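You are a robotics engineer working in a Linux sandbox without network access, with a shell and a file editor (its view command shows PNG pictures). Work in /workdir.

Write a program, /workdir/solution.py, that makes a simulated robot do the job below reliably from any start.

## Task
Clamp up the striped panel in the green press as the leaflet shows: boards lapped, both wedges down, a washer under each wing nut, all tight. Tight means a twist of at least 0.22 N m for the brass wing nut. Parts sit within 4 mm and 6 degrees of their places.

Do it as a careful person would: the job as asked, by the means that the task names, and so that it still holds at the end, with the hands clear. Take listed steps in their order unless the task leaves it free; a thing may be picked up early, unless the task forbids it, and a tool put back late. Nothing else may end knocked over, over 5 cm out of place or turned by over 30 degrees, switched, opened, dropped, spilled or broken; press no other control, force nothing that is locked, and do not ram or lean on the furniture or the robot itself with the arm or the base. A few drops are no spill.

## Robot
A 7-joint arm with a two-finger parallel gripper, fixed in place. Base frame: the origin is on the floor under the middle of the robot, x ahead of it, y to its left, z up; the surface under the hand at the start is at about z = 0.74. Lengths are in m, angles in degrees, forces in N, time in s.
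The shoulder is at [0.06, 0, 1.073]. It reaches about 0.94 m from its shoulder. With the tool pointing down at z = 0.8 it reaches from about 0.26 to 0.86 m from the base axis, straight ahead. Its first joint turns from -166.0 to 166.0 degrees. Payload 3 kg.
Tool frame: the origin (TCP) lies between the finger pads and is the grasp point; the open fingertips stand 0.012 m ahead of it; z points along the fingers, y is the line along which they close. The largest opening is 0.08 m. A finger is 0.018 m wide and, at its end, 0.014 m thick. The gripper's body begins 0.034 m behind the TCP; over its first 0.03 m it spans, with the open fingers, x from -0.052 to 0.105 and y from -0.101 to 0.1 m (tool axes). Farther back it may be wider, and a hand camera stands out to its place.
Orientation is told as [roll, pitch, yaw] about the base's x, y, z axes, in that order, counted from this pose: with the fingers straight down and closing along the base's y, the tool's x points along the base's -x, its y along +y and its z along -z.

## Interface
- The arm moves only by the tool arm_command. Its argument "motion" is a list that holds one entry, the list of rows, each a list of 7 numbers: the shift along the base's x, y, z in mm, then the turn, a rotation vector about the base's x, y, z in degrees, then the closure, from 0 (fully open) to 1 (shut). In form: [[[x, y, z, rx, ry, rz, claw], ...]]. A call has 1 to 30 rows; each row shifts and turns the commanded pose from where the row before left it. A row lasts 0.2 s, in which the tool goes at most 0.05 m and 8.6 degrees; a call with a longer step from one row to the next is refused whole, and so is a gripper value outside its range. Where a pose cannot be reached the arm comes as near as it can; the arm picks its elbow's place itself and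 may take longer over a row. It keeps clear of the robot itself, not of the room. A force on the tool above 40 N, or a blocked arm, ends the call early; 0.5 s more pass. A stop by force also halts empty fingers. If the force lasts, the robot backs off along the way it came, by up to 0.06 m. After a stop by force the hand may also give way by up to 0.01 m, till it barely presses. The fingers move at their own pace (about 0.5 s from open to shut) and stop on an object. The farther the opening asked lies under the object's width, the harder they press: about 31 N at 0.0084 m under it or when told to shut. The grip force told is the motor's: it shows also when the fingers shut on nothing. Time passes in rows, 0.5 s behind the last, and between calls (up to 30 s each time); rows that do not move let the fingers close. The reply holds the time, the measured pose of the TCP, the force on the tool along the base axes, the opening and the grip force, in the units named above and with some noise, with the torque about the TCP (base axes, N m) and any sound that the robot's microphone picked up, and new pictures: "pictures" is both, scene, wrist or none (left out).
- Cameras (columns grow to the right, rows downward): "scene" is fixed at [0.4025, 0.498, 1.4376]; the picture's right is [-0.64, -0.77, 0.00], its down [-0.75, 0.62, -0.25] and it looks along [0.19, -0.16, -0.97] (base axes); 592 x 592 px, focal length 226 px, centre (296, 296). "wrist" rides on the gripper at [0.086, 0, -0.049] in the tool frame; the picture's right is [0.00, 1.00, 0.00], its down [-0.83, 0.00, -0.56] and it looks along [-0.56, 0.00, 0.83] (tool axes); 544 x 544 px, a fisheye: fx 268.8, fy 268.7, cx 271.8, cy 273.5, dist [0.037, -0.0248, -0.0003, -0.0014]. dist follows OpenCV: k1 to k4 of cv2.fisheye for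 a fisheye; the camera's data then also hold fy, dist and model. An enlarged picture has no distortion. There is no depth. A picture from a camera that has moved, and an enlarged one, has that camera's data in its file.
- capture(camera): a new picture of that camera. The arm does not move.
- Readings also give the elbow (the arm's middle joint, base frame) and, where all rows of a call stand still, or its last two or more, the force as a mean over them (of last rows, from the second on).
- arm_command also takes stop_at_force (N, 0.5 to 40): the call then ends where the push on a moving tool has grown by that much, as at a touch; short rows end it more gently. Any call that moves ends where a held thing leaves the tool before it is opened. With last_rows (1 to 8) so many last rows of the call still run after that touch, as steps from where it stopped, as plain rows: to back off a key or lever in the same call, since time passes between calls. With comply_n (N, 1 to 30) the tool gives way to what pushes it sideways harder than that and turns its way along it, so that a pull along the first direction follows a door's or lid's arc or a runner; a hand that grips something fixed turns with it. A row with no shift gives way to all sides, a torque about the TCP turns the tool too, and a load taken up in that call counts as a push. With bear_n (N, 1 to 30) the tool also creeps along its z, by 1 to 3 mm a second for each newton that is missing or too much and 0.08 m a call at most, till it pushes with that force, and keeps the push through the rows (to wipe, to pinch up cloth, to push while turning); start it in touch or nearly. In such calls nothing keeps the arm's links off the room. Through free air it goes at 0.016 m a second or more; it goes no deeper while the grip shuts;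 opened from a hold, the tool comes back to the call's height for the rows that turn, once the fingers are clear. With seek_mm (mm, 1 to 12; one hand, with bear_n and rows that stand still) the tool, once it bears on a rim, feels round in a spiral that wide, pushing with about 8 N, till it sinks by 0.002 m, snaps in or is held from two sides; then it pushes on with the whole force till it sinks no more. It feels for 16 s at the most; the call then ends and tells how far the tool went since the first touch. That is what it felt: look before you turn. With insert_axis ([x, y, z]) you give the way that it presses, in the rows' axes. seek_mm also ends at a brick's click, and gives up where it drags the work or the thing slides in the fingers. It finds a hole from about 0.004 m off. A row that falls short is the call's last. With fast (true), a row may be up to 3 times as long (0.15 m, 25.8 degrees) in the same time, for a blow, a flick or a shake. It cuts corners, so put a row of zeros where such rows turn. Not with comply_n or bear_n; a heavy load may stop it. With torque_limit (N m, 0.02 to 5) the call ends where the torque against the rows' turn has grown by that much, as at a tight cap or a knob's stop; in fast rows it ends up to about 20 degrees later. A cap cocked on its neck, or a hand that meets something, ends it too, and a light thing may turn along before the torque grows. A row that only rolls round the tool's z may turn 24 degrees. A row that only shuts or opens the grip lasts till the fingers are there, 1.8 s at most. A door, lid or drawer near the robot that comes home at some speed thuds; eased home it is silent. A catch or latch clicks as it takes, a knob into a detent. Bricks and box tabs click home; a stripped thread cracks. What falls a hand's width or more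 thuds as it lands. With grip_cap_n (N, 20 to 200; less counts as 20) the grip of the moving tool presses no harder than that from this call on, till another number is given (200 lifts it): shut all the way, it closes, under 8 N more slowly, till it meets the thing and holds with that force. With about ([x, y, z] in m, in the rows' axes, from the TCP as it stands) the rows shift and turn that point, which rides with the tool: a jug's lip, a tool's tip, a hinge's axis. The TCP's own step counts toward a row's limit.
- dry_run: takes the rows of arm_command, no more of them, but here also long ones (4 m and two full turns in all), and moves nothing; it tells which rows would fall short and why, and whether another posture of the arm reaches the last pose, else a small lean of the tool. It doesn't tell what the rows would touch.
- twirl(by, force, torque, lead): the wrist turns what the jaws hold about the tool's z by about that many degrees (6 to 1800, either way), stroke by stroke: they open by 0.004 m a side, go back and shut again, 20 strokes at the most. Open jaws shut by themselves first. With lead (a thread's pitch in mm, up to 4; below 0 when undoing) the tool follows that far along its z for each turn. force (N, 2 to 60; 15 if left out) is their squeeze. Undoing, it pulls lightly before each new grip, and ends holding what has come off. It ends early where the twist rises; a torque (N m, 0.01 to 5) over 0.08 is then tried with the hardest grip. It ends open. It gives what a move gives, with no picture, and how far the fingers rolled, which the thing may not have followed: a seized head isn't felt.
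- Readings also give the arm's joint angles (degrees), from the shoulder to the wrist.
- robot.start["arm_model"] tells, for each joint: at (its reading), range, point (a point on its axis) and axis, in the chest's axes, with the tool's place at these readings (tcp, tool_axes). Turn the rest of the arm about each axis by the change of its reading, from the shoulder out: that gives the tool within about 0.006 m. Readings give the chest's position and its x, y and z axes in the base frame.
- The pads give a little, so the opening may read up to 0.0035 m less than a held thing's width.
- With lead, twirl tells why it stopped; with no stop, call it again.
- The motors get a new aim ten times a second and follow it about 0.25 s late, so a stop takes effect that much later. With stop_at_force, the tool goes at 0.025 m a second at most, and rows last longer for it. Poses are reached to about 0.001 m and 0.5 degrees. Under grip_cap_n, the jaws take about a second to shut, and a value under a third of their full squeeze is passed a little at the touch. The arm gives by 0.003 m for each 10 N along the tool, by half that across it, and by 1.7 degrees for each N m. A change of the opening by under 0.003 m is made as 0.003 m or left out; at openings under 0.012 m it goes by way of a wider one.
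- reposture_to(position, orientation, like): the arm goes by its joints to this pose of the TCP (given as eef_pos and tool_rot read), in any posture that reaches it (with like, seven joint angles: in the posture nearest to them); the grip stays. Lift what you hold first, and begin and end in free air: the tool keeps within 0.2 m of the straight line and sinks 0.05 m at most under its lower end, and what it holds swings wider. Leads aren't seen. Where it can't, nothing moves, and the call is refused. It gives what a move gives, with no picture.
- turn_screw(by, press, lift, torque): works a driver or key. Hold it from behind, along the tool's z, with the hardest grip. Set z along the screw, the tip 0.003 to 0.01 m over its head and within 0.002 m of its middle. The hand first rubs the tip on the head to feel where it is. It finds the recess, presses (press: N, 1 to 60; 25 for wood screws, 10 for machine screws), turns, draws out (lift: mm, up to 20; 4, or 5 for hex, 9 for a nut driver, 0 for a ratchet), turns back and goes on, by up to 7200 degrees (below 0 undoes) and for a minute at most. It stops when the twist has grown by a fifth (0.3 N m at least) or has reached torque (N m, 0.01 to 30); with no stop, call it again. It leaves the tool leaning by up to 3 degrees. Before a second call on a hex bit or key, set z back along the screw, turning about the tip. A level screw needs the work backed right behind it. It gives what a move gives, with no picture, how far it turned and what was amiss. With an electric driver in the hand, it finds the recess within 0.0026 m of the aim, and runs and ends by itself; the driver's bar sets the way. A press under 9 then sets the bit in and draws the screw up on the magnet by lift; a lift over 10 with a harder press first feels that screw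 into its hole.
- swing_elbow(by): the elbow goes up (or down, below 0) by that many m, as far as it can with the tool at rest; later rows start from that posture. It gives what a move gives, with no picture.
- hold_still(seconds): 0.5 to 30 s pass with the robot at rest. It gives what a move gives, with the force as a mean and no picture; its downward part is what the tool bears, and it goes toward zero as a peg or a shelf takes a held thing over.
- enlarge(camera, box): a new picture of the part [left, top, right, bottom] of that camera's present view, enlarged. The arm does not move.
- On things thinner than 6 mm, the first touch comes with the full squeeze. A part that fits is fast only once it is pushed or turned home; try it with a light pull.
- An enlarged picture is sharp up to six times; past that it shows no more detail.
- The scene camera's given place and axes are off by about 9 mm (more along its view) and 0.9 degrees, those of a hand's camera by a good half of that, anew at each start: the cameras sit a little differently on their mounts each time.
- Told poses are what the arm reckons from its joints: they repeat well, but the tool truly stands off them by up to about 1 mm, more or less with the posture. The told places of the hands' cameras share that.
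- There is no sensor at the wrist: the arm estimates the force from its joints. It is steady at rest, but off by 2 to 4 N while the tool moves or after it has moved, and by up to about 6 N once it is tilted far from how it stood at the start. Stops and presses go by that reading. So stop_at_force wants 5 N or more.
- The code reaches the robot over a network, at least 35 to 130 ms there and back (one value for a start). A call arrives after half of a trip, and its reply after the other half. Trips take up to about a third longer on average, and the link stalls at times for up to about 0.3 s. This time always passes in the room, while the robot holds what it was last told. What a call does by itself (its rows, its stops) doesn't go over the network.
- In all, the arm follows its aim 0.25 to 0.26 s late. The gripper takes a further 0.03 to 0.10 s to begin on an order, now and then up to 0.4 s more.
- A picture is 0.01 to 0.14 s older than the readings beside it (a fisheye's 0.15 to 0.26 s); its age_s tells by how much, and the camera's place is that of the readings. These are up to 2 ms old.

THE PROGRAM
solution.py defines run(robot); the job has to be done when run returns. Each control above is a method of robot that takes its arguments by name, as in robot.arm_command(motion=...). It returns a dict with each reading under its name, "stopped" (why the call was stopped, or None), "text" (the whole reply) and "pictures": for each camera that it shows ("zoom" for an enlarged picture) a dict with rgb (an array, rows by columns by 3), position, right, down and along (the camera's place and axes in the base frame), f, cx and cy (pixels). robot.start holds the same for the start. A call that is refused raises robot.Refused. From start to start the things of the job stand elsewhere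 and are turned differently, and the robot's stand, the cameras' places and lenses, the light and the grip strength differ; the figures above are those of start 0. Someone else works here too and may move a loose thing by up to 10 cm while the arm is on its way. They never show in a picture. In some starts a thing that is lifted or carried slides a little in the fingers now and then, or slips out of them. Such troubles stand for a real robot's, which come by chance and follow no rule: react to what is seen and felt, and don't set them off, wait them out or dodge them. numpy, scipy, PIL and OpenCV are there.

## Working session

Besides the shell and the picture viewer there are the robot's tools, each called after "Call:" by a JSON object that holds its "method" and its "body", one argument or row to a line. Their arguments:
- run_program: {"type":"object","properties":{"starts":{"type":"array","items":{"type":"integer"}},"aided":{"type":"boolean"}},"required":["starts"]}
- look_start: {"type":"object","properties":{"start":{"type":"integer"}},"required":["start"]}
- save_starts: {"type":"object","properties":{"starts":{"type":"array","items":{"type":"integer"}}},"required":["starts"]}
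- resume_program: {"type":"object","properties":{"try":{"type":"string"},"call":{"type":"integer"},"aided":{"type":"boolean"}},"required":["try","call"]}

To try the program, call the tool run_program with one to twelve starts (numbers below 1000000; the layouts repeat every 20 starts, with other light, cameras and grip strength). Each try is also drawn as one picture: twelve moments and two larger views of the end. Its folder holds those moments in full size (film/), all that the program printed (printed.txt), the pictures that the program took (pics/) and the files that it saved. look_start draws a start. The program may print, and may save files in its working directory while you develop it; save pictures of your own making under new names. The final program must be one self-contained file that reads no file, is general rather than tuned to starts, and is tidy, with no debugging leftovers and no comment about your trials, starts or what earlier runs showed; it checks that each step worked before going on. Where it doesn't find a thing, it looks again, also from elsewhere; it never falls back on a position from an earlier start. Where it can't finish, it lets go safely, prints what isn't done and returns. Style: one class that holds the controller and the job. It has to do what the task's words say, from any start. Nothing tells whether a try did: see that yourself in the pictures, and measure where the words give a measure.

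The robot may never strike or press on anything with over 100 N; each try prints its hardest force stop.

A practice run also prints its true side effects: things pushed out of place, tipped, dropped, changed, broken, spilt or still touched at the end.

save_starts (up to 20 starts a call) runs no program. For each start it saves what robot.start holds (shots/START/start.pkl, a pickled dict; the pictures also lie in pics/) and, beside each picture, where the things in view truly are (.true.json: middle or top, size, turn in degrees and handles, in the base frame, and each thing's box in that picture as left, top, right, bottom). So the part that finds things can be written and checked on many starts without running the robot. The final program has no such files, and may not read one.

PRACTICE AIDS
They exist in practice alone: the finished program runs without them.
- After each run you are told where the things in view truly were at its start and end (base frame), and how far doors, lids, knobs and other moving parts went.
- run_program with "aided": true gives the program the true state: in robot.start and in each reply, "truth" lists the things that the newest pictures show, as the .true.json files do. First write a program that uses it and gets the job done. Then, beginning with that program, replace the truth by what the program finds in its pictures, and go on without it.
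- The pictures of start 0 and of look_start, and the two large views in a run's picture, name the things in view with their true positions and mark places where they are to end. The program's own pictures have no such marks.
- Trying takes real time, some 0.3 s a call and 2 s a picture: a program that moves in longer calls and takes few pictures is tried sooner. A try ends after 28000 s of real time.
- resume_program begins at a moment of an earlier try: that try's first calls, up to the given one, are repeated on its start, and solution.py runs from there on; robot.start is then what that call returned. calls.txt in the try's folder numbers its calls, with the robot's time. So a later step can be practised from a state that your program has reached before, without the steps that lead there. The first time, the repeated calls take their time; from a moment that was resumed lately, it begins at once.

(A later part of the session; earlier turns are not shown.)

View /tmp/a.png

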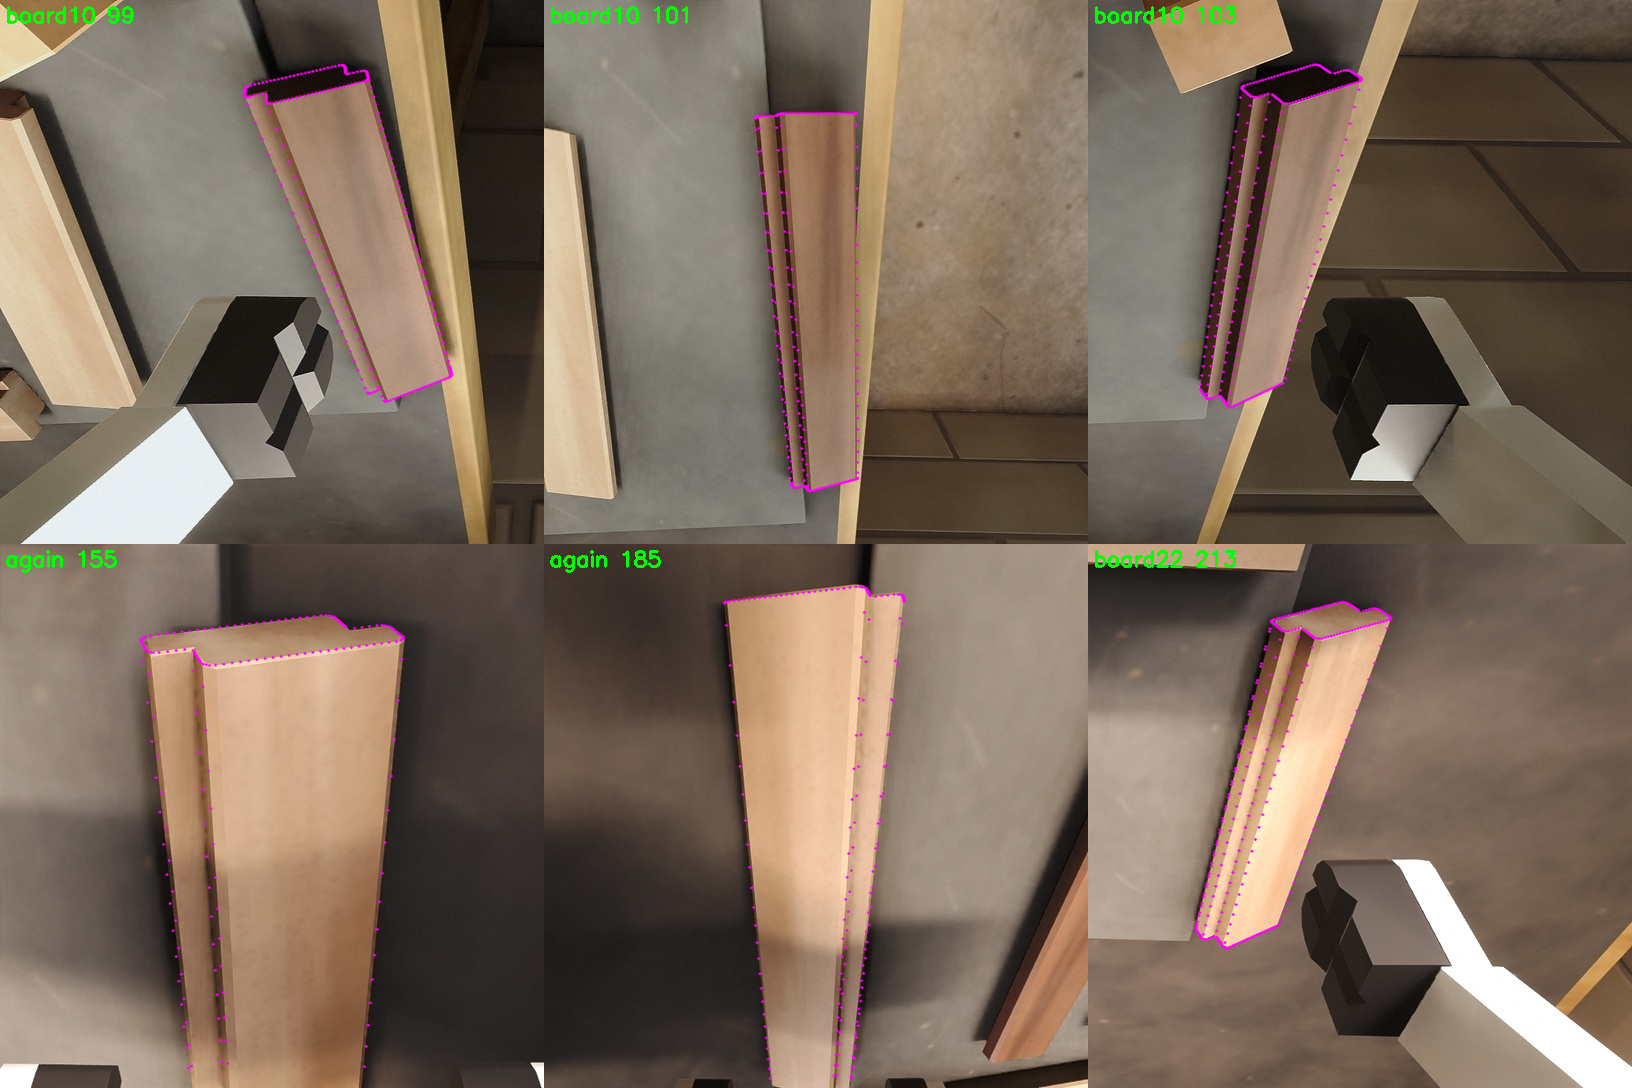

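```bash
cd /workdir && cat dev/build.sh && wc -l src/* && cat src/c_motion.py src/e_arm.py
```

```text
#!/bin/sh
# build.sh            -> final solution.py ; build.sh x.py -> with dev hook and x.py's run()
cd /workdir
if [ -n "$1" ]; then cat src/[a-y]_*.py dev/hook.py "$@" > solution.py; else cat src/[a-z]_*.py > solution.py; fi
python3 -m py_compile solution.py
   322 src/a_geometry.py
   233 src/b_vision.py
   182 src/c_motion.py
   325 src/d_find.py
   218 src/e_arm.py
   152 src/f_stock.py
   426 src/g_handle.py
   212 src/h_job.py
     4 src/z_run.py
  2074 total


# ---------------------------------------------------------------- paths

CRUISE_Z = BENCH_Z + 0.11
LANE = (-0.36, -0.07, 0), (0.36, -0.03, 1)
APPROACH = 0.045
MOST_LEAN = 60
RELEASE_SLACK = 3 * MM
HAND_MARGIN = 2.2 * MM
SIDESTEP = np.array([5, 3, 8]) * MM
FEELERS = np.array([(0, 0), (0, 0), (1.1, 0), (-1.1, 0), (0, 1), (0, -1)]) * MM
STILL = np.zeros(6)


class Mishap(Exception):
    """A step did not go as planned."""


class OutOfReach(Mishap):
    """The arm cannot come to a pose."""


def lean_of(tool):
    return angle_between(tool[:3, 2], -UP)


def lean_and_yaw(frame):
    """A tool pose as a lean from the vertical, then a yaw that the wrist reaches without wrapping."""
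    lean = rotation_between(-UP, frame[:3, 2])
    middle = heading(frame[:3, 3]) + 45
    yaw = middle + wrapped(heading(-lean.T @ frame[:3, 0]) - middle)
    return turn(UP, -yaw) @ Rotation.from_matrix(lean).as_rotvec(degrees=True), yaw


def poses_between(start, end, stride):
    """The poses of a straight move, a row apart. A last row of 3 mm lands the arm within about 0.2 mm."""
    (lean, yaw), (end_lean, end_yaw) = lean_and_yaw(start), lean_and_yaw(end)
    shift = end[:3, 3] - start[:3, 3]
    length = np.linalg.norm(shift) / MM
    angle = abs(end_yaw - yaw) + np.linalg.norm(end_lean - lean)
    if length < 0.05 and angle < 0.05:
        return [start]
    tail = 3 / length if length > 6 and stride > 3 else 0
    rows = int(np.ceil(max(length * (1 - tail) / stride, angle / 8)))
    shares = np.unique([*np.linspace(0, 1 - tail, rows + 1), 1])
    axes = [turn(UP, yaw + (end_yaw - yaw) * share) @ turn(lean + (end_lean - lean) * share, 1)
            for share in np.minimum(shares / (1 - tail), 1)]
    return [pose(start[:3, 3] + shift * share, rotation) for share, rotation in zip(shares, axes)]


def rows_between(start, end, stride):
    way = poses_between(start, end, stride)
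    return [np.r_[(after - before)[:3, 3] / MM,
                  Rotation.from_matrix(after[:3, :3] @ before[:3, :3].T).as_rotvec(degrees=True)]
            for before, after in zip(way, way[1:])]


def roll_rows(degrees, stride=22.5):
    """Rows that turn the hand about the vertical, clockwise if below 0."""
    count = max(1, int(np.ceil(abs(degrees) / stride)))
    return [(0, 0, 0, 0, 0, degrees / count)] * count


def along_tool(tool, length):
    return shifted(tool, tool[:3, 2] * length)


def hand_gap(tool, opening, obstacles, most=6 * MM):
    """How far the hand is from the bench and the obstacles, up to a most."""
    hand = hand_parts(tool, opening, "body")
    most = min(most, *(lowest(part) - BENCH_Z for part in hand))
    for part, obstacle in product(hand, obstacles):
        if most > 0:
            most = gap_between(part, obstacle, most)
    return most


# ---------------------------------------------------------------- grips and places

NUT_GRIP = 10.5 * MM
NUT_FLATS = 22.5


def grips(centre, width, yaws, pitches=(0,), shifts=(0,), backs=(0,), sides=(0,), rolls=(0,), cost=0.0,
          exact=True):
    """Tool poses in a part's axes (mm). Only an exact grip will do to put the part into the press.

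    Shifts go along the part, the first being the best; backs and sides move the pads off the centre.
    """
    return [SimpleNamespace(
        pose=pose((centre + shift * tool_axes(yaw)[:, 0]) * MM, tool_axes(yaw, pitch) @ turn((1, 0, 0), roll))
        @ pose((side * MM, 0, -back * MM)), width=width * MM, exact=exact,
        cost=cost + abs(pitch) / 30 + abs(roll) / 10 + abs(shift - shifts[0]) / 25 + (back + abs(side)) / 3)
        for yaw, pitch, shift, back, side, roll in product(yaws, pitches, shifts, backs, sides, rolls)]


def board_grips(middle, width):
    """A board goes into the press held by its upper half. To move it, it may also be held by its full width."""
    top, yaws, pitches = (middle, 0, 14.2), (90, -90), (0, -15, 15, -30, 30)
    return (grips(top, width, yaws, shifts=(8, -6, 25))
            + grips(top, width, yaws, pitches, (0, -20, 20), exact=False)
            + grips((0, 0, 6), 36.5, yaws, pitches, (0, -25, 25, -45, 45, -65, 65), (0, 2, 4), cost=0.5, exact=False))


GRIPS = {
    "caul": grips((0, 0, 12), 22, (0, 180), shifts=(42, 30, 55, 70), backs=(0, 2))
    + grips((0, 0, 12), 22, (0, 180), [20], shifts=(30, 25, 20, 15, 10), backs=(0, 2), cost=0.5)
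    + grips((0, 0, 10), 22, (0, 180), (0, -20, 20, -35, 35), (0, *range(-130, 131, 20)), (0, 3), exact=False)
    + grips((0, 0, 0), 16, (0, 180), shifts=(0, -40, 40, -80, 80), backs=(15,), rolls=(90, -90), exact=False),
    "first board": board_grips(-3.1, 29.8),
    "lapped board": board_grips(-3.1, 29.8),
    "last board": board_grips(0, 36),
    "wedge": [grip for width, yaws in ((25.2, (90, -90)), (22, (0, 180))) for grip in
              grips((0, 0, 19), width, yaws, (0, -15, 15), backs=(0, 4, 8))
              + grips((0, 0, 12), width, yaws, range(-135, 136, 5), backs=(3, 7, 10), exact=False)]
    + grips((0, 0, 0), 52, range(0, 360, 15), backs=(5, 10), rolls=(90, -90), exact=False),
    "washer": grips((0, 0, 10.8), 24, range(0, 360, 15)),
    "nut": grips(UP * NUT_GRIP / MM, 19.1, (-NUT_FLATS, 180 - NUT_FLATS), backs=(0, 2))
    + grips(UP * NUT_GRIP / MM, 19.1, (NUT_FLATS, 180 + NUT_FLATS, 0, 180), backs=(0, 2), cost=0.3)
    + grips((0, 0, 4), 19.1, (0, 180), range(-45, 46, 15), backs=(3, 6), cost=1, exact=False)
    + grips((0, 0, 10), 40.2, (90, -90), range(-165, 166, 3), backs=(6, 9), sides=(0, -6, 6), exact=False)
    + grips((0, 0, 10), 39.3, (70, 110, -70, -110), range(-105, 106, 5), backs=(4, 6), sides=(0, -6, 6), cost=3,
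            exact=False),
}


def order(kind, x, y, z, turns=(0, 180), most_drop=20, walnut=False):
    """A place in the press (mm), the ways that a part may be turned there and how far it may slide in."""
    return SimpleNamespace(kind=kind, walnut=walnut, most_drop=most_drop * MM,
                           seats=[pose(np.array([x, y, z]) * MM, turn(UP, angle)) for angle in turns])


PANEL = [("first board", True), ("lapped board", False), ("lapped board", True),
         ("lapped board", False), ("lapped board", True), ("last board", False)]
FIRST_BOARD_X, BOARD_PITCH, BOARD_GAP = -83.2, 30, 0.7
WEDGE_DOWN = 64.7
THREAD_PITCH = 1.25 * MM
NUT_GAP = 0.2 * MM
NUT_SWEEP = 0.05
NUT_TORQUES = (0.5, 0.7)
STROKE_END = -45
# From which tilt and height a part that is let go still comes to rest upright.
RIGHTS_ITSELF = {"caul": (46, 30 * MM), "board": (20, 6 * MM), "wedge": (12, 6 * MM), "washer": (20, 6 * MM),
                 "nut": (44, 6 * MM)}
UPRIGHT = 0.67
ONLY_MOVED, SHUNNED = 30, 5
# The yaws of the shut fingers to a push, and how far they then stand out ahead of the TCP.
PUSH_SIDES = [(90, 14.4 * MM), (-90, 14.4 * MM), (0, 9 * MM), (180, 9 * MM)]
SEARCH_ROUNDS = [((0.33, -0.33), 0.34), ((0.4, 0, -0.4), 0.28), ((0.5, 0.2, -0.2, -0.5), 0.24)]
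ATTEMPTS = 6


def cheapest_first(pairs):
    return sorted(pairs, key=lambda pair: pair[1])


def ways_to_stand(kind, grip):
    """(attitude, cost) pairs in which a gripped part can be let go over a mat so that it ends upright."""
    most_tilt, most_drop = RIGHTS_ITSELF[family_of(kind)]
    axis, ways = unit(np.cross(grip.pose[:3, 2], -UP)), []
    for tilt in np.arange(0, min(lean_of(grip.pose), most_tilt) + 0.1, 2)[::-1]:
        tool = resting(kind, (0, 0), turn(axis, tilt), most_drop).pose @ grip.pose
        if min(map(lowest, hand_parts(tool, grip.width + 2 * RELEASE_SLACK, "body"))) < HAND_MARGIN:
            break
        ways.append((turn(axis, tilt), tilt / 3))
    return ways[-5:]


def settled(kind, frame, level):
    """A part as it comes to rest on a level: upright if it nearly is, else in the same attitude."""
    righted = rotation_between(frame[:3, 2], UP) if frame[2, 2] > UPRIGHT else np.eye(3)
    return resting(kind, frame[:3, 3], righted @ frame[:3, :3], level)


def sits_at(part, goal):
    """Whether a part is upright and in line within 3 mm of a goal; wedges and nuts may be higher or lower."""
    off = inverse(goal) @ part.pose
    below, above = {"wedge": (6, 15), "nut": (10, 2)}.get(part.kind, (2.5, 2.5))
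    in_line = part.kind in ("washer", "nut") or abs(wrapped(heading(off[:3, 0]), 180)) < 4
    return (np.linalg.norm(off[:2, 3]) < 3 * MM and -below < off[2, 3] / MM < above
            and angle_between(off[:3, 2], UP) < 5 and in_line)


# ---------------------------------------------------------------- the controller and the job

class PanelClamper:
    def __init__(self, robot):
        self.robot = robot
        self.reading = robot.start
        self.claw = 0.0
        self.arm = {key: np.array(value, float) for key, value in robot.start["arm_model"].items()}
        self.arm["axis"] = unit(self.arm["axis"])
        self.arm["tool"] = pose(self.arm["tcp"],
                                Rotation.from_matrix(self.arm["tool_axes"].T).as_matrix())
        self.chest = pose(robot.start["chest position"], np.array(robot.start["chest axes"]).T)
        self.lens = robot.start["pictures"]["wrist"]
        self.told_mount = inverse(self.tool) @ camera_pose(self.lens)
        self.mount = self.told_mount
        self.press = None
        self.bench = None
        self.furniture = []
        self.placed = []
        self.loose = []
        self.wanted = None
        self.held = None
        self.failed_picks = []
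        self.false_patches = []

    # ------------------------------------------------------------ moving

    @property
    def tool(self):
        tilt = Rotation.from_euler("xyz", self.reading["tool_rot"], degrees=True).as_matrix()
        return pose(self.reading["eef_pos"], tilt @ FINGERS_DOWN)

    @property
    def opening(self):
        return self.reading["gripper_width"]

    def joints_for(self, target):
        return solve_joints(self.arm, inverse(self.chest) @ target)

    def command(self, rows, **options):
        """Runs rows of shifts (mm) and turns (degrees); tells whether all of them ran."""
        rows = [[*map(float, row), self.claw] for row in rows]
        for first in range(0, len(rows), 30):
            self.reading = self.robot.arm_command(motion=[rows[first:first + 30]], **options)
            if self.reading["stopped"] or "out of reach" in self.reading["text"]:
                return False
        return True

    def move(self, *targets, stride=40, rest=0, **options):
        """Goes straight from pose to pose, by stride mm a row, and rests for some rows."""
        rows, start = [], self.tool
        for target in targets:
            rows += rows_between(start, target, stride)
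            start = target
        return self.command(rows + [STILL] * rest, **options)

    def settle(self, target, tolerance):
        """Comes to a pose finely. The arm ignores steps under 1 mm, so it goes by way of a lift."""
        for _ in range(3):
            if np.linalg.norm(self.tool[:3, 3] - target[:3, 3]) < tolerance:
                return
            self.move(shifted(target, 3 * MM * UP))
            self.move(target, rest=1)

    def set_opening(self, opening):
        self.claw = float(np.clip(1 - opening / FULL_OPENING, 0, 1))
        self.command([STILL] * 2)

    def carried(self, tool):
        """The hand and what it holds, were the tool at this pose."""
        load = [thing(self.held.kind, tool @ self.held.in_hand)] if self.held else []
        return hand_parts(tool, self.opening, "body") + load

    def leeway(self, tool):
        """How far the hand and its load are from tall things."""
        tall = [part for part in self.furniture if part.kind in ("wall", "leaflet")]
        return min((gap_between(*pair, 0.03) for pair in product(self.carried(tool), tall)), default=0.03)

    def in_reach(self, tool):
        """A pose in the air, moved as far away from the robot as the arm needs."""
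        outward = 0.01 * unit(tool[:3, 3] * (1, 1, 0))
        return next((shifted(tool, outward * step) for step in range(20)
                     if self.joints_for(shifted(tool, outward * (step - 1))) is not None), tool)

    def route(self, target, short_cut):
        """Stops up in the air on the way to a pose; by the middle of the bench where a straight way is not clear."""
        ends = [self.in_reach(shifted(end, UP * max(0.0, CRUISE_Z - min(map(lowest, self.carried(end))))))
                for end in (self.tool, target)]
        way, needed = poses_between(*ends, 40), 0.8 * min(map(self.leeway, ends))
        if short_cut and all(self.leeway(step) >= needed and self.joints_for(step) is not None for step in way):
            return ends
        lane = [way[0], way[len(way) // 2], way[-1]]
        if self.bench is not None:
            lane = [pose(apply(self.bench, np.clip(apply(inverse(self.bench), stop[:3, 3]), *LANE)), stop[:3, :3])
                    for stop in lane]
        return [ends[0], *map(self.in_reach, lane), ends[1]]

    def travel(self, target, rest=0):
        """Goes up, over everything on the bench, and down to a pose."""
        for short_cut in (True, False):
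            if self.move(*self.route(target, short_cut), target, rest=rest):
                return
            if self.reading["stopped"]:
                raise Mishap(f"the arm was stopped on its way: {self.reading['stopped']}")
            self.lift_elbow(tolerance=0)
        raise OutOfReach("the arm did not reach its goal")

    def lift_elbow(self, tolerance=12):
        """The elbow wanders sideways over long moves; this brings it back over the arm."""
        joints = self.joints_for(self.tool)
        if joints is not None and abs(joints[4] - self.reading["joint angles"][4]) < tolerance:
            return
        place = self.tool[:2, 3] * np.clip(1, *np.array([0.4, 0.62]) / np.linalg.norm(self.tool[:2, 3]))
        high = pose((*place, max(self.tool[2, 3], CRUISE_Z + 0.06)), tool_axes(lean_and_yaw(self.tool)[1]))
        joints = self.joints_for(high)
        if not self.move(*self.route(high, short_cut=True), high) and not self.reading["stopped"]:
            self.move(high, stride=15)
        if joints is not None and self.tool[2, 3] > CRUISE_Z:
            with suppress(self.robot.Refused):
                self.reading = self.robot.reposture_to(
                    position=high[:3, 3].tolist(), orientation=[0, 0, heading(-high[:3, 0])], like=joints.tolist())

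    # ------------------------------------------------------------ looking

    def look(self, points):
        """An enlarged picture of the wrist camera that spans these points."""
        where = picture_pixels(self.lens, apply(inverse(self.tool @ self.mount), points))
        middle = np.clip((where.min(0) + where.max(0)) / 2, 90, 454)
        half = np.clip((where.max(0) - where.min(0)) / 2, 45, None)
        box = np.clip([*(middle - half), *(middle + half)], 40, 504).astype(int).tolist()
        picture = self.robot.enlarge(camera="wrist", box=box)["pictures"]["zoom"]
        tool = camera_pose(picture) @ inverse(self.told_mount)
        return make_view(picture, tool, self.mount, self.opening)

    def bring_camera(self, eye, yaw, pitches=(0, -10, -20)):
        """Brings the camera to a place, or as near to it as the arm reaches."""
        for shift in sorted(lattice((240, 240, 0), 20), key=np.linalg.norm):
            for pitch in pitches:
                axes = tool_axes(yaw, pitch)
                target = pose(eye + shift - axes @ self.mount[:3, 3], axes)
                if (0.33 < np.linalg.norm(target[:2, 3]) < 0.9 and self.leeway(target) > 0.025
                        and self.joints_for(target) is not None):
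                    self.travel(target, rest=2)
                    return
        raise OutOfReach("a viewpoint is out of reach")

    def look_round(self, centre, points, yaw, offsets, pitches=(0, -10, -20)):
        """Pictures of points from several places, given as offsets (ahead, left, up) from a centre."""
        views = []
        for offset in offsets:
            self.bring_camera(centre + turn(UP, yaw) @ offset, yaw, pitches)
            views.append(self.look(points))
        return views

    def find_press(self):
        """Finds the press, and from it and the fingers how the camera truly sits on the hand."""
        rough = green_base(self.robot.start["pictures"].values(), (0, 0), 0.9)
        for azimuth in (0, 45, -45, 90, -90):
            if rough is not None:
                break
            self.bring_camera(turn(UP, azimuth) @ (0.35, 0, 0) + (BENCH_Z + 0.38) * UP, azimuth, (20, 0))
            rough = green_base(self.robot.capture(camera="wrist")["pictures"].values(), (0, 0), 0.9)
        if rough is None:
            raise Mishap("the green press was not found")
        centre, yaw = rough[:3, 3], heading(rough[:3, 1])
        frame = apply(rough, block((-185, 185), (-125, 125), (0, 60)) * MM)
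        views = self.look_round(centre, frame, yaw, [(-0.06, 0, 0.34)], (20, 10, 0))
        self.lift_elbow()
        closer = green_base(self.robot.capture(camera="wrist")["pictures"].values(), centre[:2], 0.3)
        rough = rough if closer is None else closer
        views += self.look_round(centre, frame, yaw, [(-0.15, 0.12, 0.28), (-0.15, -0.12, 0.28)])
        views += self.look_round(centre, frame, yaw + 90, [(-0.19, 0, 0.26)])
        self.travel(pose(apply(rough, (0, -0.04, 0.055)), tool_axes(yaw)), rest=2)
        views.append(self.look(apply(self.tool, block((0, 9), (-65, 65), (0, 60)) * MM)))
        self.press, self.mount = calibrate(rough, views, self.mount)
        if self.press.support < 0.6:
            raise Mishap("the press does not look as it should")
        self.bench = pose((*self.press.pose[:2, 3], BENCH_Z), turn(UP, self.facing - 90))
        self.furniture = [thing("wall", self.bench @ pose(rotation=spin) @ pose((BENCH_HALF_LENGTH, 0, 0)))
                          for spin in spins(UP, (0, 180))]

    @property
    def facing(self):
        """The heading across the press, away from the robot."""
        away = heading(self.press.pose[:3, 3])
        return away + wrapped(heading(self.press.pose[:3, 1]) - away, 180)

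    def shift_press(self, seen):
        """Moves the press, and what is in it, along the bench to where it was seen."""
        change = inverse(self.press.pose) @ seen.pose
        self.press.pose = self.press.pose @ pose(change[:3, 3] * (1, 1, 0), turn(UP, heading(change[:3, 0])))
        for part in self.placed:
            part.pose = self.press.pose @ part.seat

    def follow_press(self, view, others=(), reach=2.5, doubt=spread((1, 1, 0.25), (0.02, 0.02, 0.15))):
        """Corrects the press's place by a view, which also makes up for the arm's error in this posture."""
        others, seen = [*self.placed, *others], thing("press", self.press.pose)
        fit(seen, [view], others, reach=reach, doubt=doubt, play=EXACT)
        if seen.support < 0.5:
            moved, = search([thing("press", self.press.pose)], [view], lattice((9, 9, 0), 1), 1, others)
            fit(moved, [view], others, reach=reach, doubt=doubt, play=EXACT)
            seen = moved if moved.support > seen.support + 0.15 else seen
        if seen.support > 0.3:
            self.shift_press(seen)
        return seen.support > 0.3

    def find_press_again(self):
        centre = self.press.pose[:3, 3]
        frame = apply(self.press.pose, block((-230, 230), (-170, 170), (0, 60)) * MM)
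        view, = self.look_round(centre, frame, self.facing, [(-0.12, 0, 0.32)])
        wide = dict(reach=6, doubt=spread((8, 8, 0.25), (0.02, 0.02, 2)))
        if not self.follow_press(view, **wide):
            guesses = [thing("press", self.press.pose @ pose(rotation=spin))
                       for spin in spins(UP, range(-30, 31, 2))]
            self.shift_press(search(guesses, [view], lattice((110, 110, 0), 5), 5, others=())[0])
            self.follow_press(view, **wide)
```

```bash
cd /workdir && cat src/g_handle.py
```

```text
    # ------------------------------------------------------------ planning

    def obstacles(self, without=None):
        return [part for part in self.furniture + self.fixed + self.loose if part is not without]

    def reaches(self, tool):
        """Whether the arm comes to a pose and to one before it, with reach to spare and its wrist clear."""
        for back in (APPROACH, 0):
            joints = self.joints_for(along_tool(tool, -back))
            if joints is None or joints[3] < 44 or abs(joints[4]) > 115 or not -190 < joints[6] < 100:
                return False
        wrist = thing("wrist", pose(apply(self.chest, arm_frames(self.arm, joints)[0][5])))
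        return lowest(wrist) > BENCH_Z + 0.015 and all(gap_between(wrist, other) > 0.01
                                                      for other in self.obstacles())

    def pick_option(self, part, at, grip):
        """The slack of each finger and the risk of taking a part at a pose by a grip, or None."""
        tool = at @ grip.pose
        if lean_of(tool) > MOST_LEAN:
            return None
        obstacles = self.obstacles(without=part)
        gaps = {}
        for slack in (5 * MM, 3.2 * MM, 2 * MM):
            gaps[slack] = min(slack, hand_gap(tool, grip.width + 2 * slack, [*obstacles, thing(part.kind, at)]))
            if gaps[slack] > 0.7 * slack:
                break
        slack = max(gaps, key=lambda slack: round(gaps[slack], 4))
        if gaps[slack] < 0.5 * MM:
            return None
        gap = min(gaps[slack], hand_gap(tool, grip.width, obstacles),
                  hand_gap(along_tool(tool, -0.012), grip.width + 2 * slack, obstacles))
        if gap < 0.5 * MM or not self.reaches(tool):
            return None
        shunned = sum(np.abs(tool - failed).max() < 0.02 for failed in self.failed_picks)
        return slack, lean_of(tool) / 30 + max(0.0, 3 - gap / MM) + SHUNNED * shunned

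    def release_height(self, part, tool, width, most):
        """How far over a pose the hand must let go of a part to touch nothing, or None."""
        obstacles = self.obstacles(without=part)

        def clear(rise):
            return all(hand_gap(shifted(tool, UP * rise), width + extra, obstacles, HAND_MARGIN) >= HAND_MARGIN
                       for extra in (2 * RELEASE_SLACK, 0))

        rises = np.arange(0, most + 0.1 * MM, 0.5 * MM)
        first = 0 if clear(0) else bisect_left(rises, True, key=clear) if clear(most) else None
        if first is None or first == len(rises) or not self.reaches(shifted(tool, UP * rises[first])):
            return None
        return rises[first]

    def landing(self, part, grip, goals, most_drop, budget=np.inf, known=None):
        """The best of some (goal, cost) pairs, given cheapest first, to bring a gripped part to, or None."""
        best, known = None, {} if known is None else known
        for goal, cost in islice(goals, 48):
            if cost >= budget:
                break
            tool = goal @ grip.pose
            key = tuple(tool.round(4).ravel())
            if key not in known:
                known[key] = self.release_height(part, tool, grip.width, most_drop)
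            if known[key] is not None and cost + known[key] / (5 * MM) < budget:
                budget = cost + known[key] / (5 * MM)
                best = SimpleNamespace(part=part, grip=grip, goal=goal, drop=known[key], cost=budget)
        return best

    def plan(self, part, grips, goals_for, most_drop):
        """The cheapest way to take a part and to bring it to one of the goals for that grip, or None."""
        best, least, known = None, np.inf, {}
        for grip in sorted(grips, key=lambda grip: grip.cost):
            option = grip.cost < least and self.pick_option(part, part.pose, grip)
            if option:
                slack, risk = option
                plan = self.landing(part, grip, goals_for(grip), most_drop, least - grip.cost - risk, known)
                if plan:
                    plan.slack, plan.risk, plan.cost = slack, risk, plan.cost + grip.cost + risk
                    best, least = plan, plan.cost
        return best

    def plan_for_press(self, part, place):
        """Brings a part to its place with the camera looking ahead, or with a nut, ready for a half turn."""
        goals = [self.press.pose @ seat for seat in place.seats]
        facing = self.facing
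        if part.kind == "nut":
            facing = heading(goals[0][:3, 3]) + STROKE_END + 180

        def goals_for(grip):
            return cheapest_first((goal, abs(wrapped(heading(-(goal @ grip.pose)[:3, 0]) - facing)) / 120)
                                  for goal in goals)

        return self.plan(part, [grip for grip in GRIPS[part.kind] if grip.exact], goals_for, place.most_drop)

    def room_on(self, mat, part):
        """A function that tells how far points on a mat are from its edges and from other things."""
        step, corner = 4 * MM, SHAPES["mat"].points.max(0)[:2]

        def cells(points):
            return ((apply(inverse(mat.pose), points)[..., :2] + corner) / step + 1).astype(np.int32)

        free = np.pad(np.ones((2 * corner[::-1] / step).astype(int), np.uint8), 1)
        for other in self.obstacles(without=part):
            if other.kind != "mat":
                cv2.fillConvexPoly(free, cv2.convexHull(cells(apply(other.pose, other.shape.points))), 0)
        room = cv2.distanceTransform(free, cv2.DIST_L2, 3) * step
        return lambda points: sample(room, cells(points), 0)

    def goals_aside(self, part):
        """A function that gives (goal, cost) pairs on the mats for a grip.

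        The part is stood upright where an exact grip can take it; failing that it is only moved to
        where it can be stood upright.
        """
        rooms = [(apply(mat.pose, lattice((105, 150, 0), 15)), heading(mat.pose[:3, 0]), self.room_on(mat, part))
                 for mat in self.mats]
        outline, known = part.shape.skin[::1 + len(part.shape.skin) // 60], {}
        exact = [grip for grip in GRIPS[part.kind] if grip.exact]
        righting = [grip for grip in GRIPS[part.kind]
                    if lean_of(part.pose @ grip.pose) <= MOST_LEAN and ways_to_stand(part.kind, grip)]

        def spots_for(attitude, cost):
            for (spots, mat_yaw, room), tool_yaw in product(rooms, range(0, 360, 90)):
                turned = turn(UP, mat_yaw + tool_yaw) @ attitude
                gaps = room(spots[:, None] + outline @ turned.T).min(1)
                costs = (np.maximum(0.06 - gaps, 0) / 0.02 + np.abs(np.hypot(*spots.T[:2]) - 0.55) / 0.1
                         + np.linalg.norm(spots - part.pose[:3, 3], axis=1) / 0.3 + np.where(gaps < 0.008, np.inf, 0))
                for _ in range(5):
                    spot = spots[costs.argmin()]
                    twist = abs(wrapped(mat_yaw + tool_yaw - heading(spot) - 30)) / 180
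                    if costs.min() < np.inf:
                        yield resting(part.kind, spot, turned, MAT_Z).pose, cost + costs.min() + twist
                    costs[np.linalg.norm(spots - spot, axis=1) < 0.04] = np.inf

        def handy(goal):
            key = tuple(goal.round(3).ravel())
            if key not in known:
                known[key] = any(self.pick_option(part, settled(part.kind, goal, MAT_Z).pose, grip)
                                 for grip in (exact if goal[2, 2] > UPRIGHT else righting))
            return known[key]

        def goals_for(grip):
            goals = []
            for attitude, cost in ways_to_stand(part.kind, grip) or [(part.pose[:3, :3], ONLY_MOVED)]:
                tool_yaw = lean_and_yaw(pose(rotation=attitude) @ grip.pose)[1]
                goals += spots_for(turn(UP, -tool_yaw) @ attitude, cost)
            return (pair for pair in cheapest_first(goals) if handy(pair[0]))

        return goals_for

    def plan_push(self, part):
        """The shortest push of the shut fingers that brings a part to where it can be taken, or None."""
        obstacles, middle = self.obstacles(without=part), part.pose[:3, 3]
        corners = apply(part.pose, part.shape.points) - middle
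        angles = range(0, 360, 90 if part.shape.radius > 0.05 else 45)
        for length, angle in product((0.02, 0.035, 0.05, 0.07), angles):
            way = turn(UP, heading(long_axis(part)) + angle)[:, 0]
            moved = [thing(part.kind, shifted(part.pose, way * length * share)) for share in (0.3, 0.6, 1)]
            goal = settled(part.kind, moved[-1].pose, height_under(middle + way * length, self.mats + self.fixed))
            if (apply(inverse(self.bench), goal.pose[:3, 3])[1] < BENCH_FRONT + 0.02
                    or any(gap_between(*pair) < -1.5 * MM for pair in product([*moved, goal], obstacles))):
                continue
            for level, (twist, half) in product((BENCH_Z, MAT_Z, lowest(part)), PUSH_SIDES):
                behind = middle + way * ((corners @ way).min() - half - 4 * MM)
                start = pose((*behind[:2], level + FINGERTIP + 2 * MM), tool_axes(heading(way) + twist))
                path = [shifted(start, way * step) for step in np.linspace(0, length + 4 * MM, 4)]
                if (level < middle[2] + corners[:, 2].max() - 3.5 * MM
                        and all(hand_gap(tool, 0, obstacles) > MM and self.reaches(tool) for tool in path)):
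                    if any(self.pick_option(part, goal.pose, grip) for grip in GRIPS[part.kind]):
                        return SimpleNamespace(part=part, start=start, end=path[-1], goal=goal.pose)
                    break
        return None

    # ------------------------------------------------------------ handling

    def lower(self, target, force=8):
        """Goes to a pose, the last stretch slowly; tells whether it got there without a touch."""
        way = target[:3, 3] - self.tool[:3, 3]
        near = shifted(target, -unit(way) * min(np.linalg.norm(way), 0.012))
        rows = rows_between(self.tool, near, 4.5) + rows_between(near, target, 2.5)
        return self.command(rows, stop_at_force=force)

    def look_at(self, part, margin=0.01, ahead=0.03):
        """A picture of a part, or of as much of it as is not farther ahead of the fingers than this."""
        points = apply(inverse(self.tool) @ part.pose, part.shape.skin)
        points = points[points[:, 0] > min(-ahead, points[:, 0].max() - 0.06)]
        return self.look(apply(self.tool, points + margin * unit(points - points.mean(0))))

    def see_again(self, part):
        """Takes a part off the loose ones, makes sure that it is still there and corrects its pose."""
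        self.loose.remove(part)
        self.wanted = part
        fit(part, [self.look_at(part)], self.obstacles(), reach=2.5, doubt=spread((1.5, 1.5, 0.4), (0.5, 0.5, 1.5)))
        if part.support < 0.35:
            raise Mishap(f"the {part.kind} is no longer where it was")

    def pick(self, plan):
        part, grip = plan.part, plan.grip
        self.failed_picks.append(part.pose @ grip.pose)
        self.set_opening(grip.width + 2 * plan.slack)
        self.travel(along_tool(part.pose @ grip.pose, -APPROACH), rest=2)
        self.see_again(part)
        tool = part.pose @ grip.pose
        self.move(along_tool(tool, -0.028), stride=15)
        if not self.lower(tool) or np.linalg.norm((self.tool - tool)[:3, 3]) > 2 * MM:
            raise Mishap(f"the fingers did not get round the {part.kind}")
        self.set_opening(0)
        if not -4.5 * MM < self.opening - grip.width < 2 * MM:
            raise Mishap(f"the fingers did not close on the {part.kind}")
        self.failed_picks.pop()
        part.taken_as = shifted(inverse(grip.pose), (inverse(self.tool) @ tool)[:3, 3] * (1, 0, 1))
        if not self.move(shifted(self.tool, 0.015 * UP), stride=5, stop_at_force=12):
            raise Mishap(f"the {part.kind} did not come up")
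        part.grip, part.in_hand, self.held = grip, part.taken_as, part

    def see_in_hand(self):
        """Finds how the held part sits in the fingers, which square it but may let it slide.

        Between two pictures the hand comes down a little, so that only the part keeps its place in them.
        """
        part, views = self.held, []
        for step in (None, SIDESTEP):
            if step is not None:
                self.move(self.tool @ pose(step), stride=6, rest=2)
            if self.opening < 2.5 * MM:
                raise Mishap(f"the {part.kind} has slipped out of the fingers")
            views.append(self.look_at(thing(part.kind, self.tool @ part.taken_as), 0.014, 0.09))
        view = views[1]
        view.layers += views[0].layers
        part.pose = view.tool @ part.taken_as
        twists = spins((0, 1, 0), range(-24, 25, 3)) + spins(UP, (NUT_FLATS, -NUT_FLATS)) * (part.kind == "nut")
        doubts = spread((2, 0.3, 0.35), (0.3, 1.5, 0.3)), spread((4, 0.3, 4), (0.3, 5, 0.3))
        stayed = relocate(part, view, (), view.tool, twists, (12, 0, 9), doubts)
        if part.support < 0.2:
            raise Mishap(f"the {part.kind} does not sit well in the fingers")
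        part.in_hand = inverse(view.tool) @ part.pose
        if not stayed:
            part.taken_as = part.in_hand

    def let_go(self):
        width, self.held = self.held.grip.width, None
        self.set_opening(width + 2 * RELEASE_SLACK)
        self.move(along_tool(self.tool, -APPROACH), stride=12, rest=2)

    def lay_aside(self, plan):
        """Sets the held part down on a mat, and sees how it has come to lie."""
        part = self.held
        self.travel(shifted(plan.goal, UP * 0.04) @ plan.grip.pose, rest=2)
        with suppress(Mishap):
            self.see_in_hand()
        target = plan.goal @ inverse(part.in_hand)
        drop = self.release_height(part, target, part.grip.width, plan.drop + 4 * MM)
        self.lower(shifted(plan.goal, UP * plan.drop) @ plan.grip.pose if drop is None
                   else shifted(target, UP * drop))
        self.let_go()
        part.pose, self.wanted = plan.goal, None
        self.find_again(part, stayed=True)

    def push(self, plan):
        """Pushes a part along the bench, and sees how it has come to lie."""
        part = plan.part
        self.set_opening(0)
        self.travel(along_tool(plan.start, -APPROACH), rest=2)
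        self.see_again(part)
        if not self.lower(plan.start):
            raise Mishap(f"the fingers did not get behind the {part.kind}")
        self.move(plan.end, stride=4, stop_at_force=12)
        self.move(shifted(self.tool, 3 * MM * unit((plan.start - plan.end)[:3, 3])))
        part.pose, self.wanted = plan.goal, None
        self.find_again(part, stayed=True)

    def make_handy(self, parts):
        """Lays aside or pushes one of some parts, none of which can be taken as its place needs it."""
        plans = []
        for part in reversed(parts):
            if all(plan.cost > ONLY_MOVED for plan in plans):
                most_drop = RIGHTS_ITSELF[family_of(part.kind)][1]
                plans += filter(None, [self.plan(part, GRIPS[part.kind], self.goals_aside(part), most_drop)])
        plan = min(plans, key=lambda plan: plan.cost, default=None)
        push = None if plan and plan.risk < SHUNNED else next(filter(None, map(self.plan_push, parts)), None)
        if push:
            self.push(push)
        elif plan:
            self.pick(plan)
            self.lay_aside(plan)
        else:
            self.wanted = parts[0]
            self.loose.remove(parts[0])
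            raise Mishap(f"there is no way to take the {parts[0].kind}")

    def fetch(self, place):
        """Takes a part for a place; returns the seat that its grip suits."""
        for _ in range(5):
            self.lift_elbow()
            parts = self.parts_for(place)
            if not parts:
                raise Mishap(f"no {place.kind} was found")
            parts = list(filter(self.on_press, parts)) or parts
            plans = []
            for part in parts:
                if all(plan.risk > 0.8 for plan in plans):
                    plans += filter(None, [self.plan_for_press(part, place)])
            if plans:
                plan = min(plans, key=lambda plan: plan.cost)
                self.pick(plan)
                return inverse(self.press.pose) @ plan.goal
            self.make_handy(parts)
        raise Mishap(f"the {place.kind} does not come to lie as it is needed")

    def free_hand(self):
        """After a mishap: sets down what is still held, opens the fingers and draws back."""
        self.command([STILL] * 2)
        part = self.held
        if part:
            part.pose = self.tool @ part.in_hand
        if part and self.opening > 2.5 * MM:
            self.move(shifted(self.tool, 0.02 * UP), stride=6)
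            plan = self.landing(part, part.grip, self.goals_aside(part)(part.grip), 0.02)
            if plan is None:
                raise Mishap(f"there is no room to set the {part.kind} down")
            self.lay_aside(plan)
        else:
            self.held = None
            if self.claw == 1 and self.opening > 2.5 * MM:
                self.set_opening(self.opening + 0.008)
            self.move(along_tool(self.tool, -APPROACH), stride=12)

    def recover(self):
        self.free_hand()
        self.set_opening(FULL_OPENING)
        self.find_press_again()
        part, self.wanted = self.wanted, None
        if part:
            self.find_again(part, stayed=self.on_press(part))

    def persist(self, what, action, *arguments):
        """Does something, and tries anew after a mishap."""
        for attempt in range(ATTEMPTS):
            try:
                if attempt:
                    self.recover()
                return action(*arguments)
            except Mishap as mishap:
                print(f"A try with the {what} failed: {mishap}.")
        raise Mishap(f"every try with the {what} failed")

    def install(self, place, put):
        """Fetches a part and puts it in its place, unless a try that seemed to fail has left it there."""
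        def attempt():
            for part, seat in product(self.loose, place.seats):
                if part.kind == place.kind and sits_at(part, self.press.pose @ seat):
                    self.loose.remove(part)
                    return self.count_in(part)
            return put(self.fetch(place), place.most_drop)

        return self.persist(place.kind, attempt)

    # ------------------------------------------------------------ putting parts in

    def hand_at(self, x, y, z):
        """The tool's pose at a point of the press (mm), the fingers closing along the press."""
        return pose(apply(self.press.pose, np.array([x, y, z]) * MM),
                    tool_axes(self.facing))

    def hover(self, seat):
        """Holds the part just over its seat; returns the tool's pose that would put it there."""
        part, rise = self.held, 0.0

        def tool_over_seat(height):
            return self.press.pose @ shifted(seat, UP * height) @ inverse(part.in_hand)

        def check_press():
            part.pose = self.tool @ part.in_hand
            view = self.look(apply(self.tool, block((-30, 75), (-60, 60), (5, 50)) * MM))
            if not self.follow_press(view, [part]):
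                raise Mishap("the press is no longer where it was")

        while min(gap_between(self.carried(tool_over_seat(rise))[-1], other) for other in self.fixed) < 3 * MM:
            rise += MM
        self.travel(tool_over_seat(rise + 0.03), rest=2)
        check_press()
        for _ in range(3):
            before = part.in_hand
            self.move(tool_over_seat(rise + 0.012) @ pose(-SIDESTEP), stride=6, rest=2)
            check_press()
            self.see_in_hand()
            if angle_between(before[:3, 2], part.in_hand[:3, 2]) < 4:
                break
        self.move(tool_over_seat(rise + 0.006), tool_over_seat(rise), stride=6, rest=1)
        self.settle(tool_over_seat(rise), 0.25 * MM)
        return tool_over_seat(0)

    def insert(self, seat, most_drop, force=8, short=2 * MM):
        """Lowers the held part toward its seat, as far as the hand has room. If it sticks, tries beside that."""
        part = self.held
        for aside in FEELERS:
            seated = self.hover(shifted(seat, (seat @ inverse(part.in_hand))[:3, :2] @ aside))
            drop = self.release_height(part, seated, part.grip.width, most_drop + 4 * MM)
            if drop is None:
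                raise Mishap(f"the {part.kind} has slid too far in the fingers")
            self.lower(shifted(seated, UP * drop), force)
            if self.tool[2, 3] < seated[2, 3] + drop + short:
                return
            self.move(shifted(self.tool, 0.01 * UP), stride=5)
        raise Mishap(f"the {part.kind} did not go in")

    def see_placed(self, part, seat):
        """Finds a part that was let go near its seat; tells whether it sits there."""
        part.pose = self.press.pose @ seat
        view = self.look(apply(self.tool, block((-60, 90), (-80, 80), (45, 80)) * MM))
        self.follow_press(view, [part])
        part.pose = self.press.pose @ seat
        fit(part, [view], self.fixed, reach=3, doubt=spread((2, 2, 0.7), 1), play=EXACT)
        return part.support > 0.33 and sits_at(part, self.press.pose @ seat)

    def count_in(self, part):
        part.seat, self.wanted = inverse(self.press.pose) @ part.pose, None
        self.placed.append(part)
        return part

    def put(self, seat, most_drop):
        part = self.held
        self.insert(seat, most_drop)
        self.let_go()
        if not self.see_placed(part, seat):
            part.pose = self.press.pose @ seat
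            raise Mishap(f"the {part.kind} does not sit in its place")
        return self.count_in(part)
```

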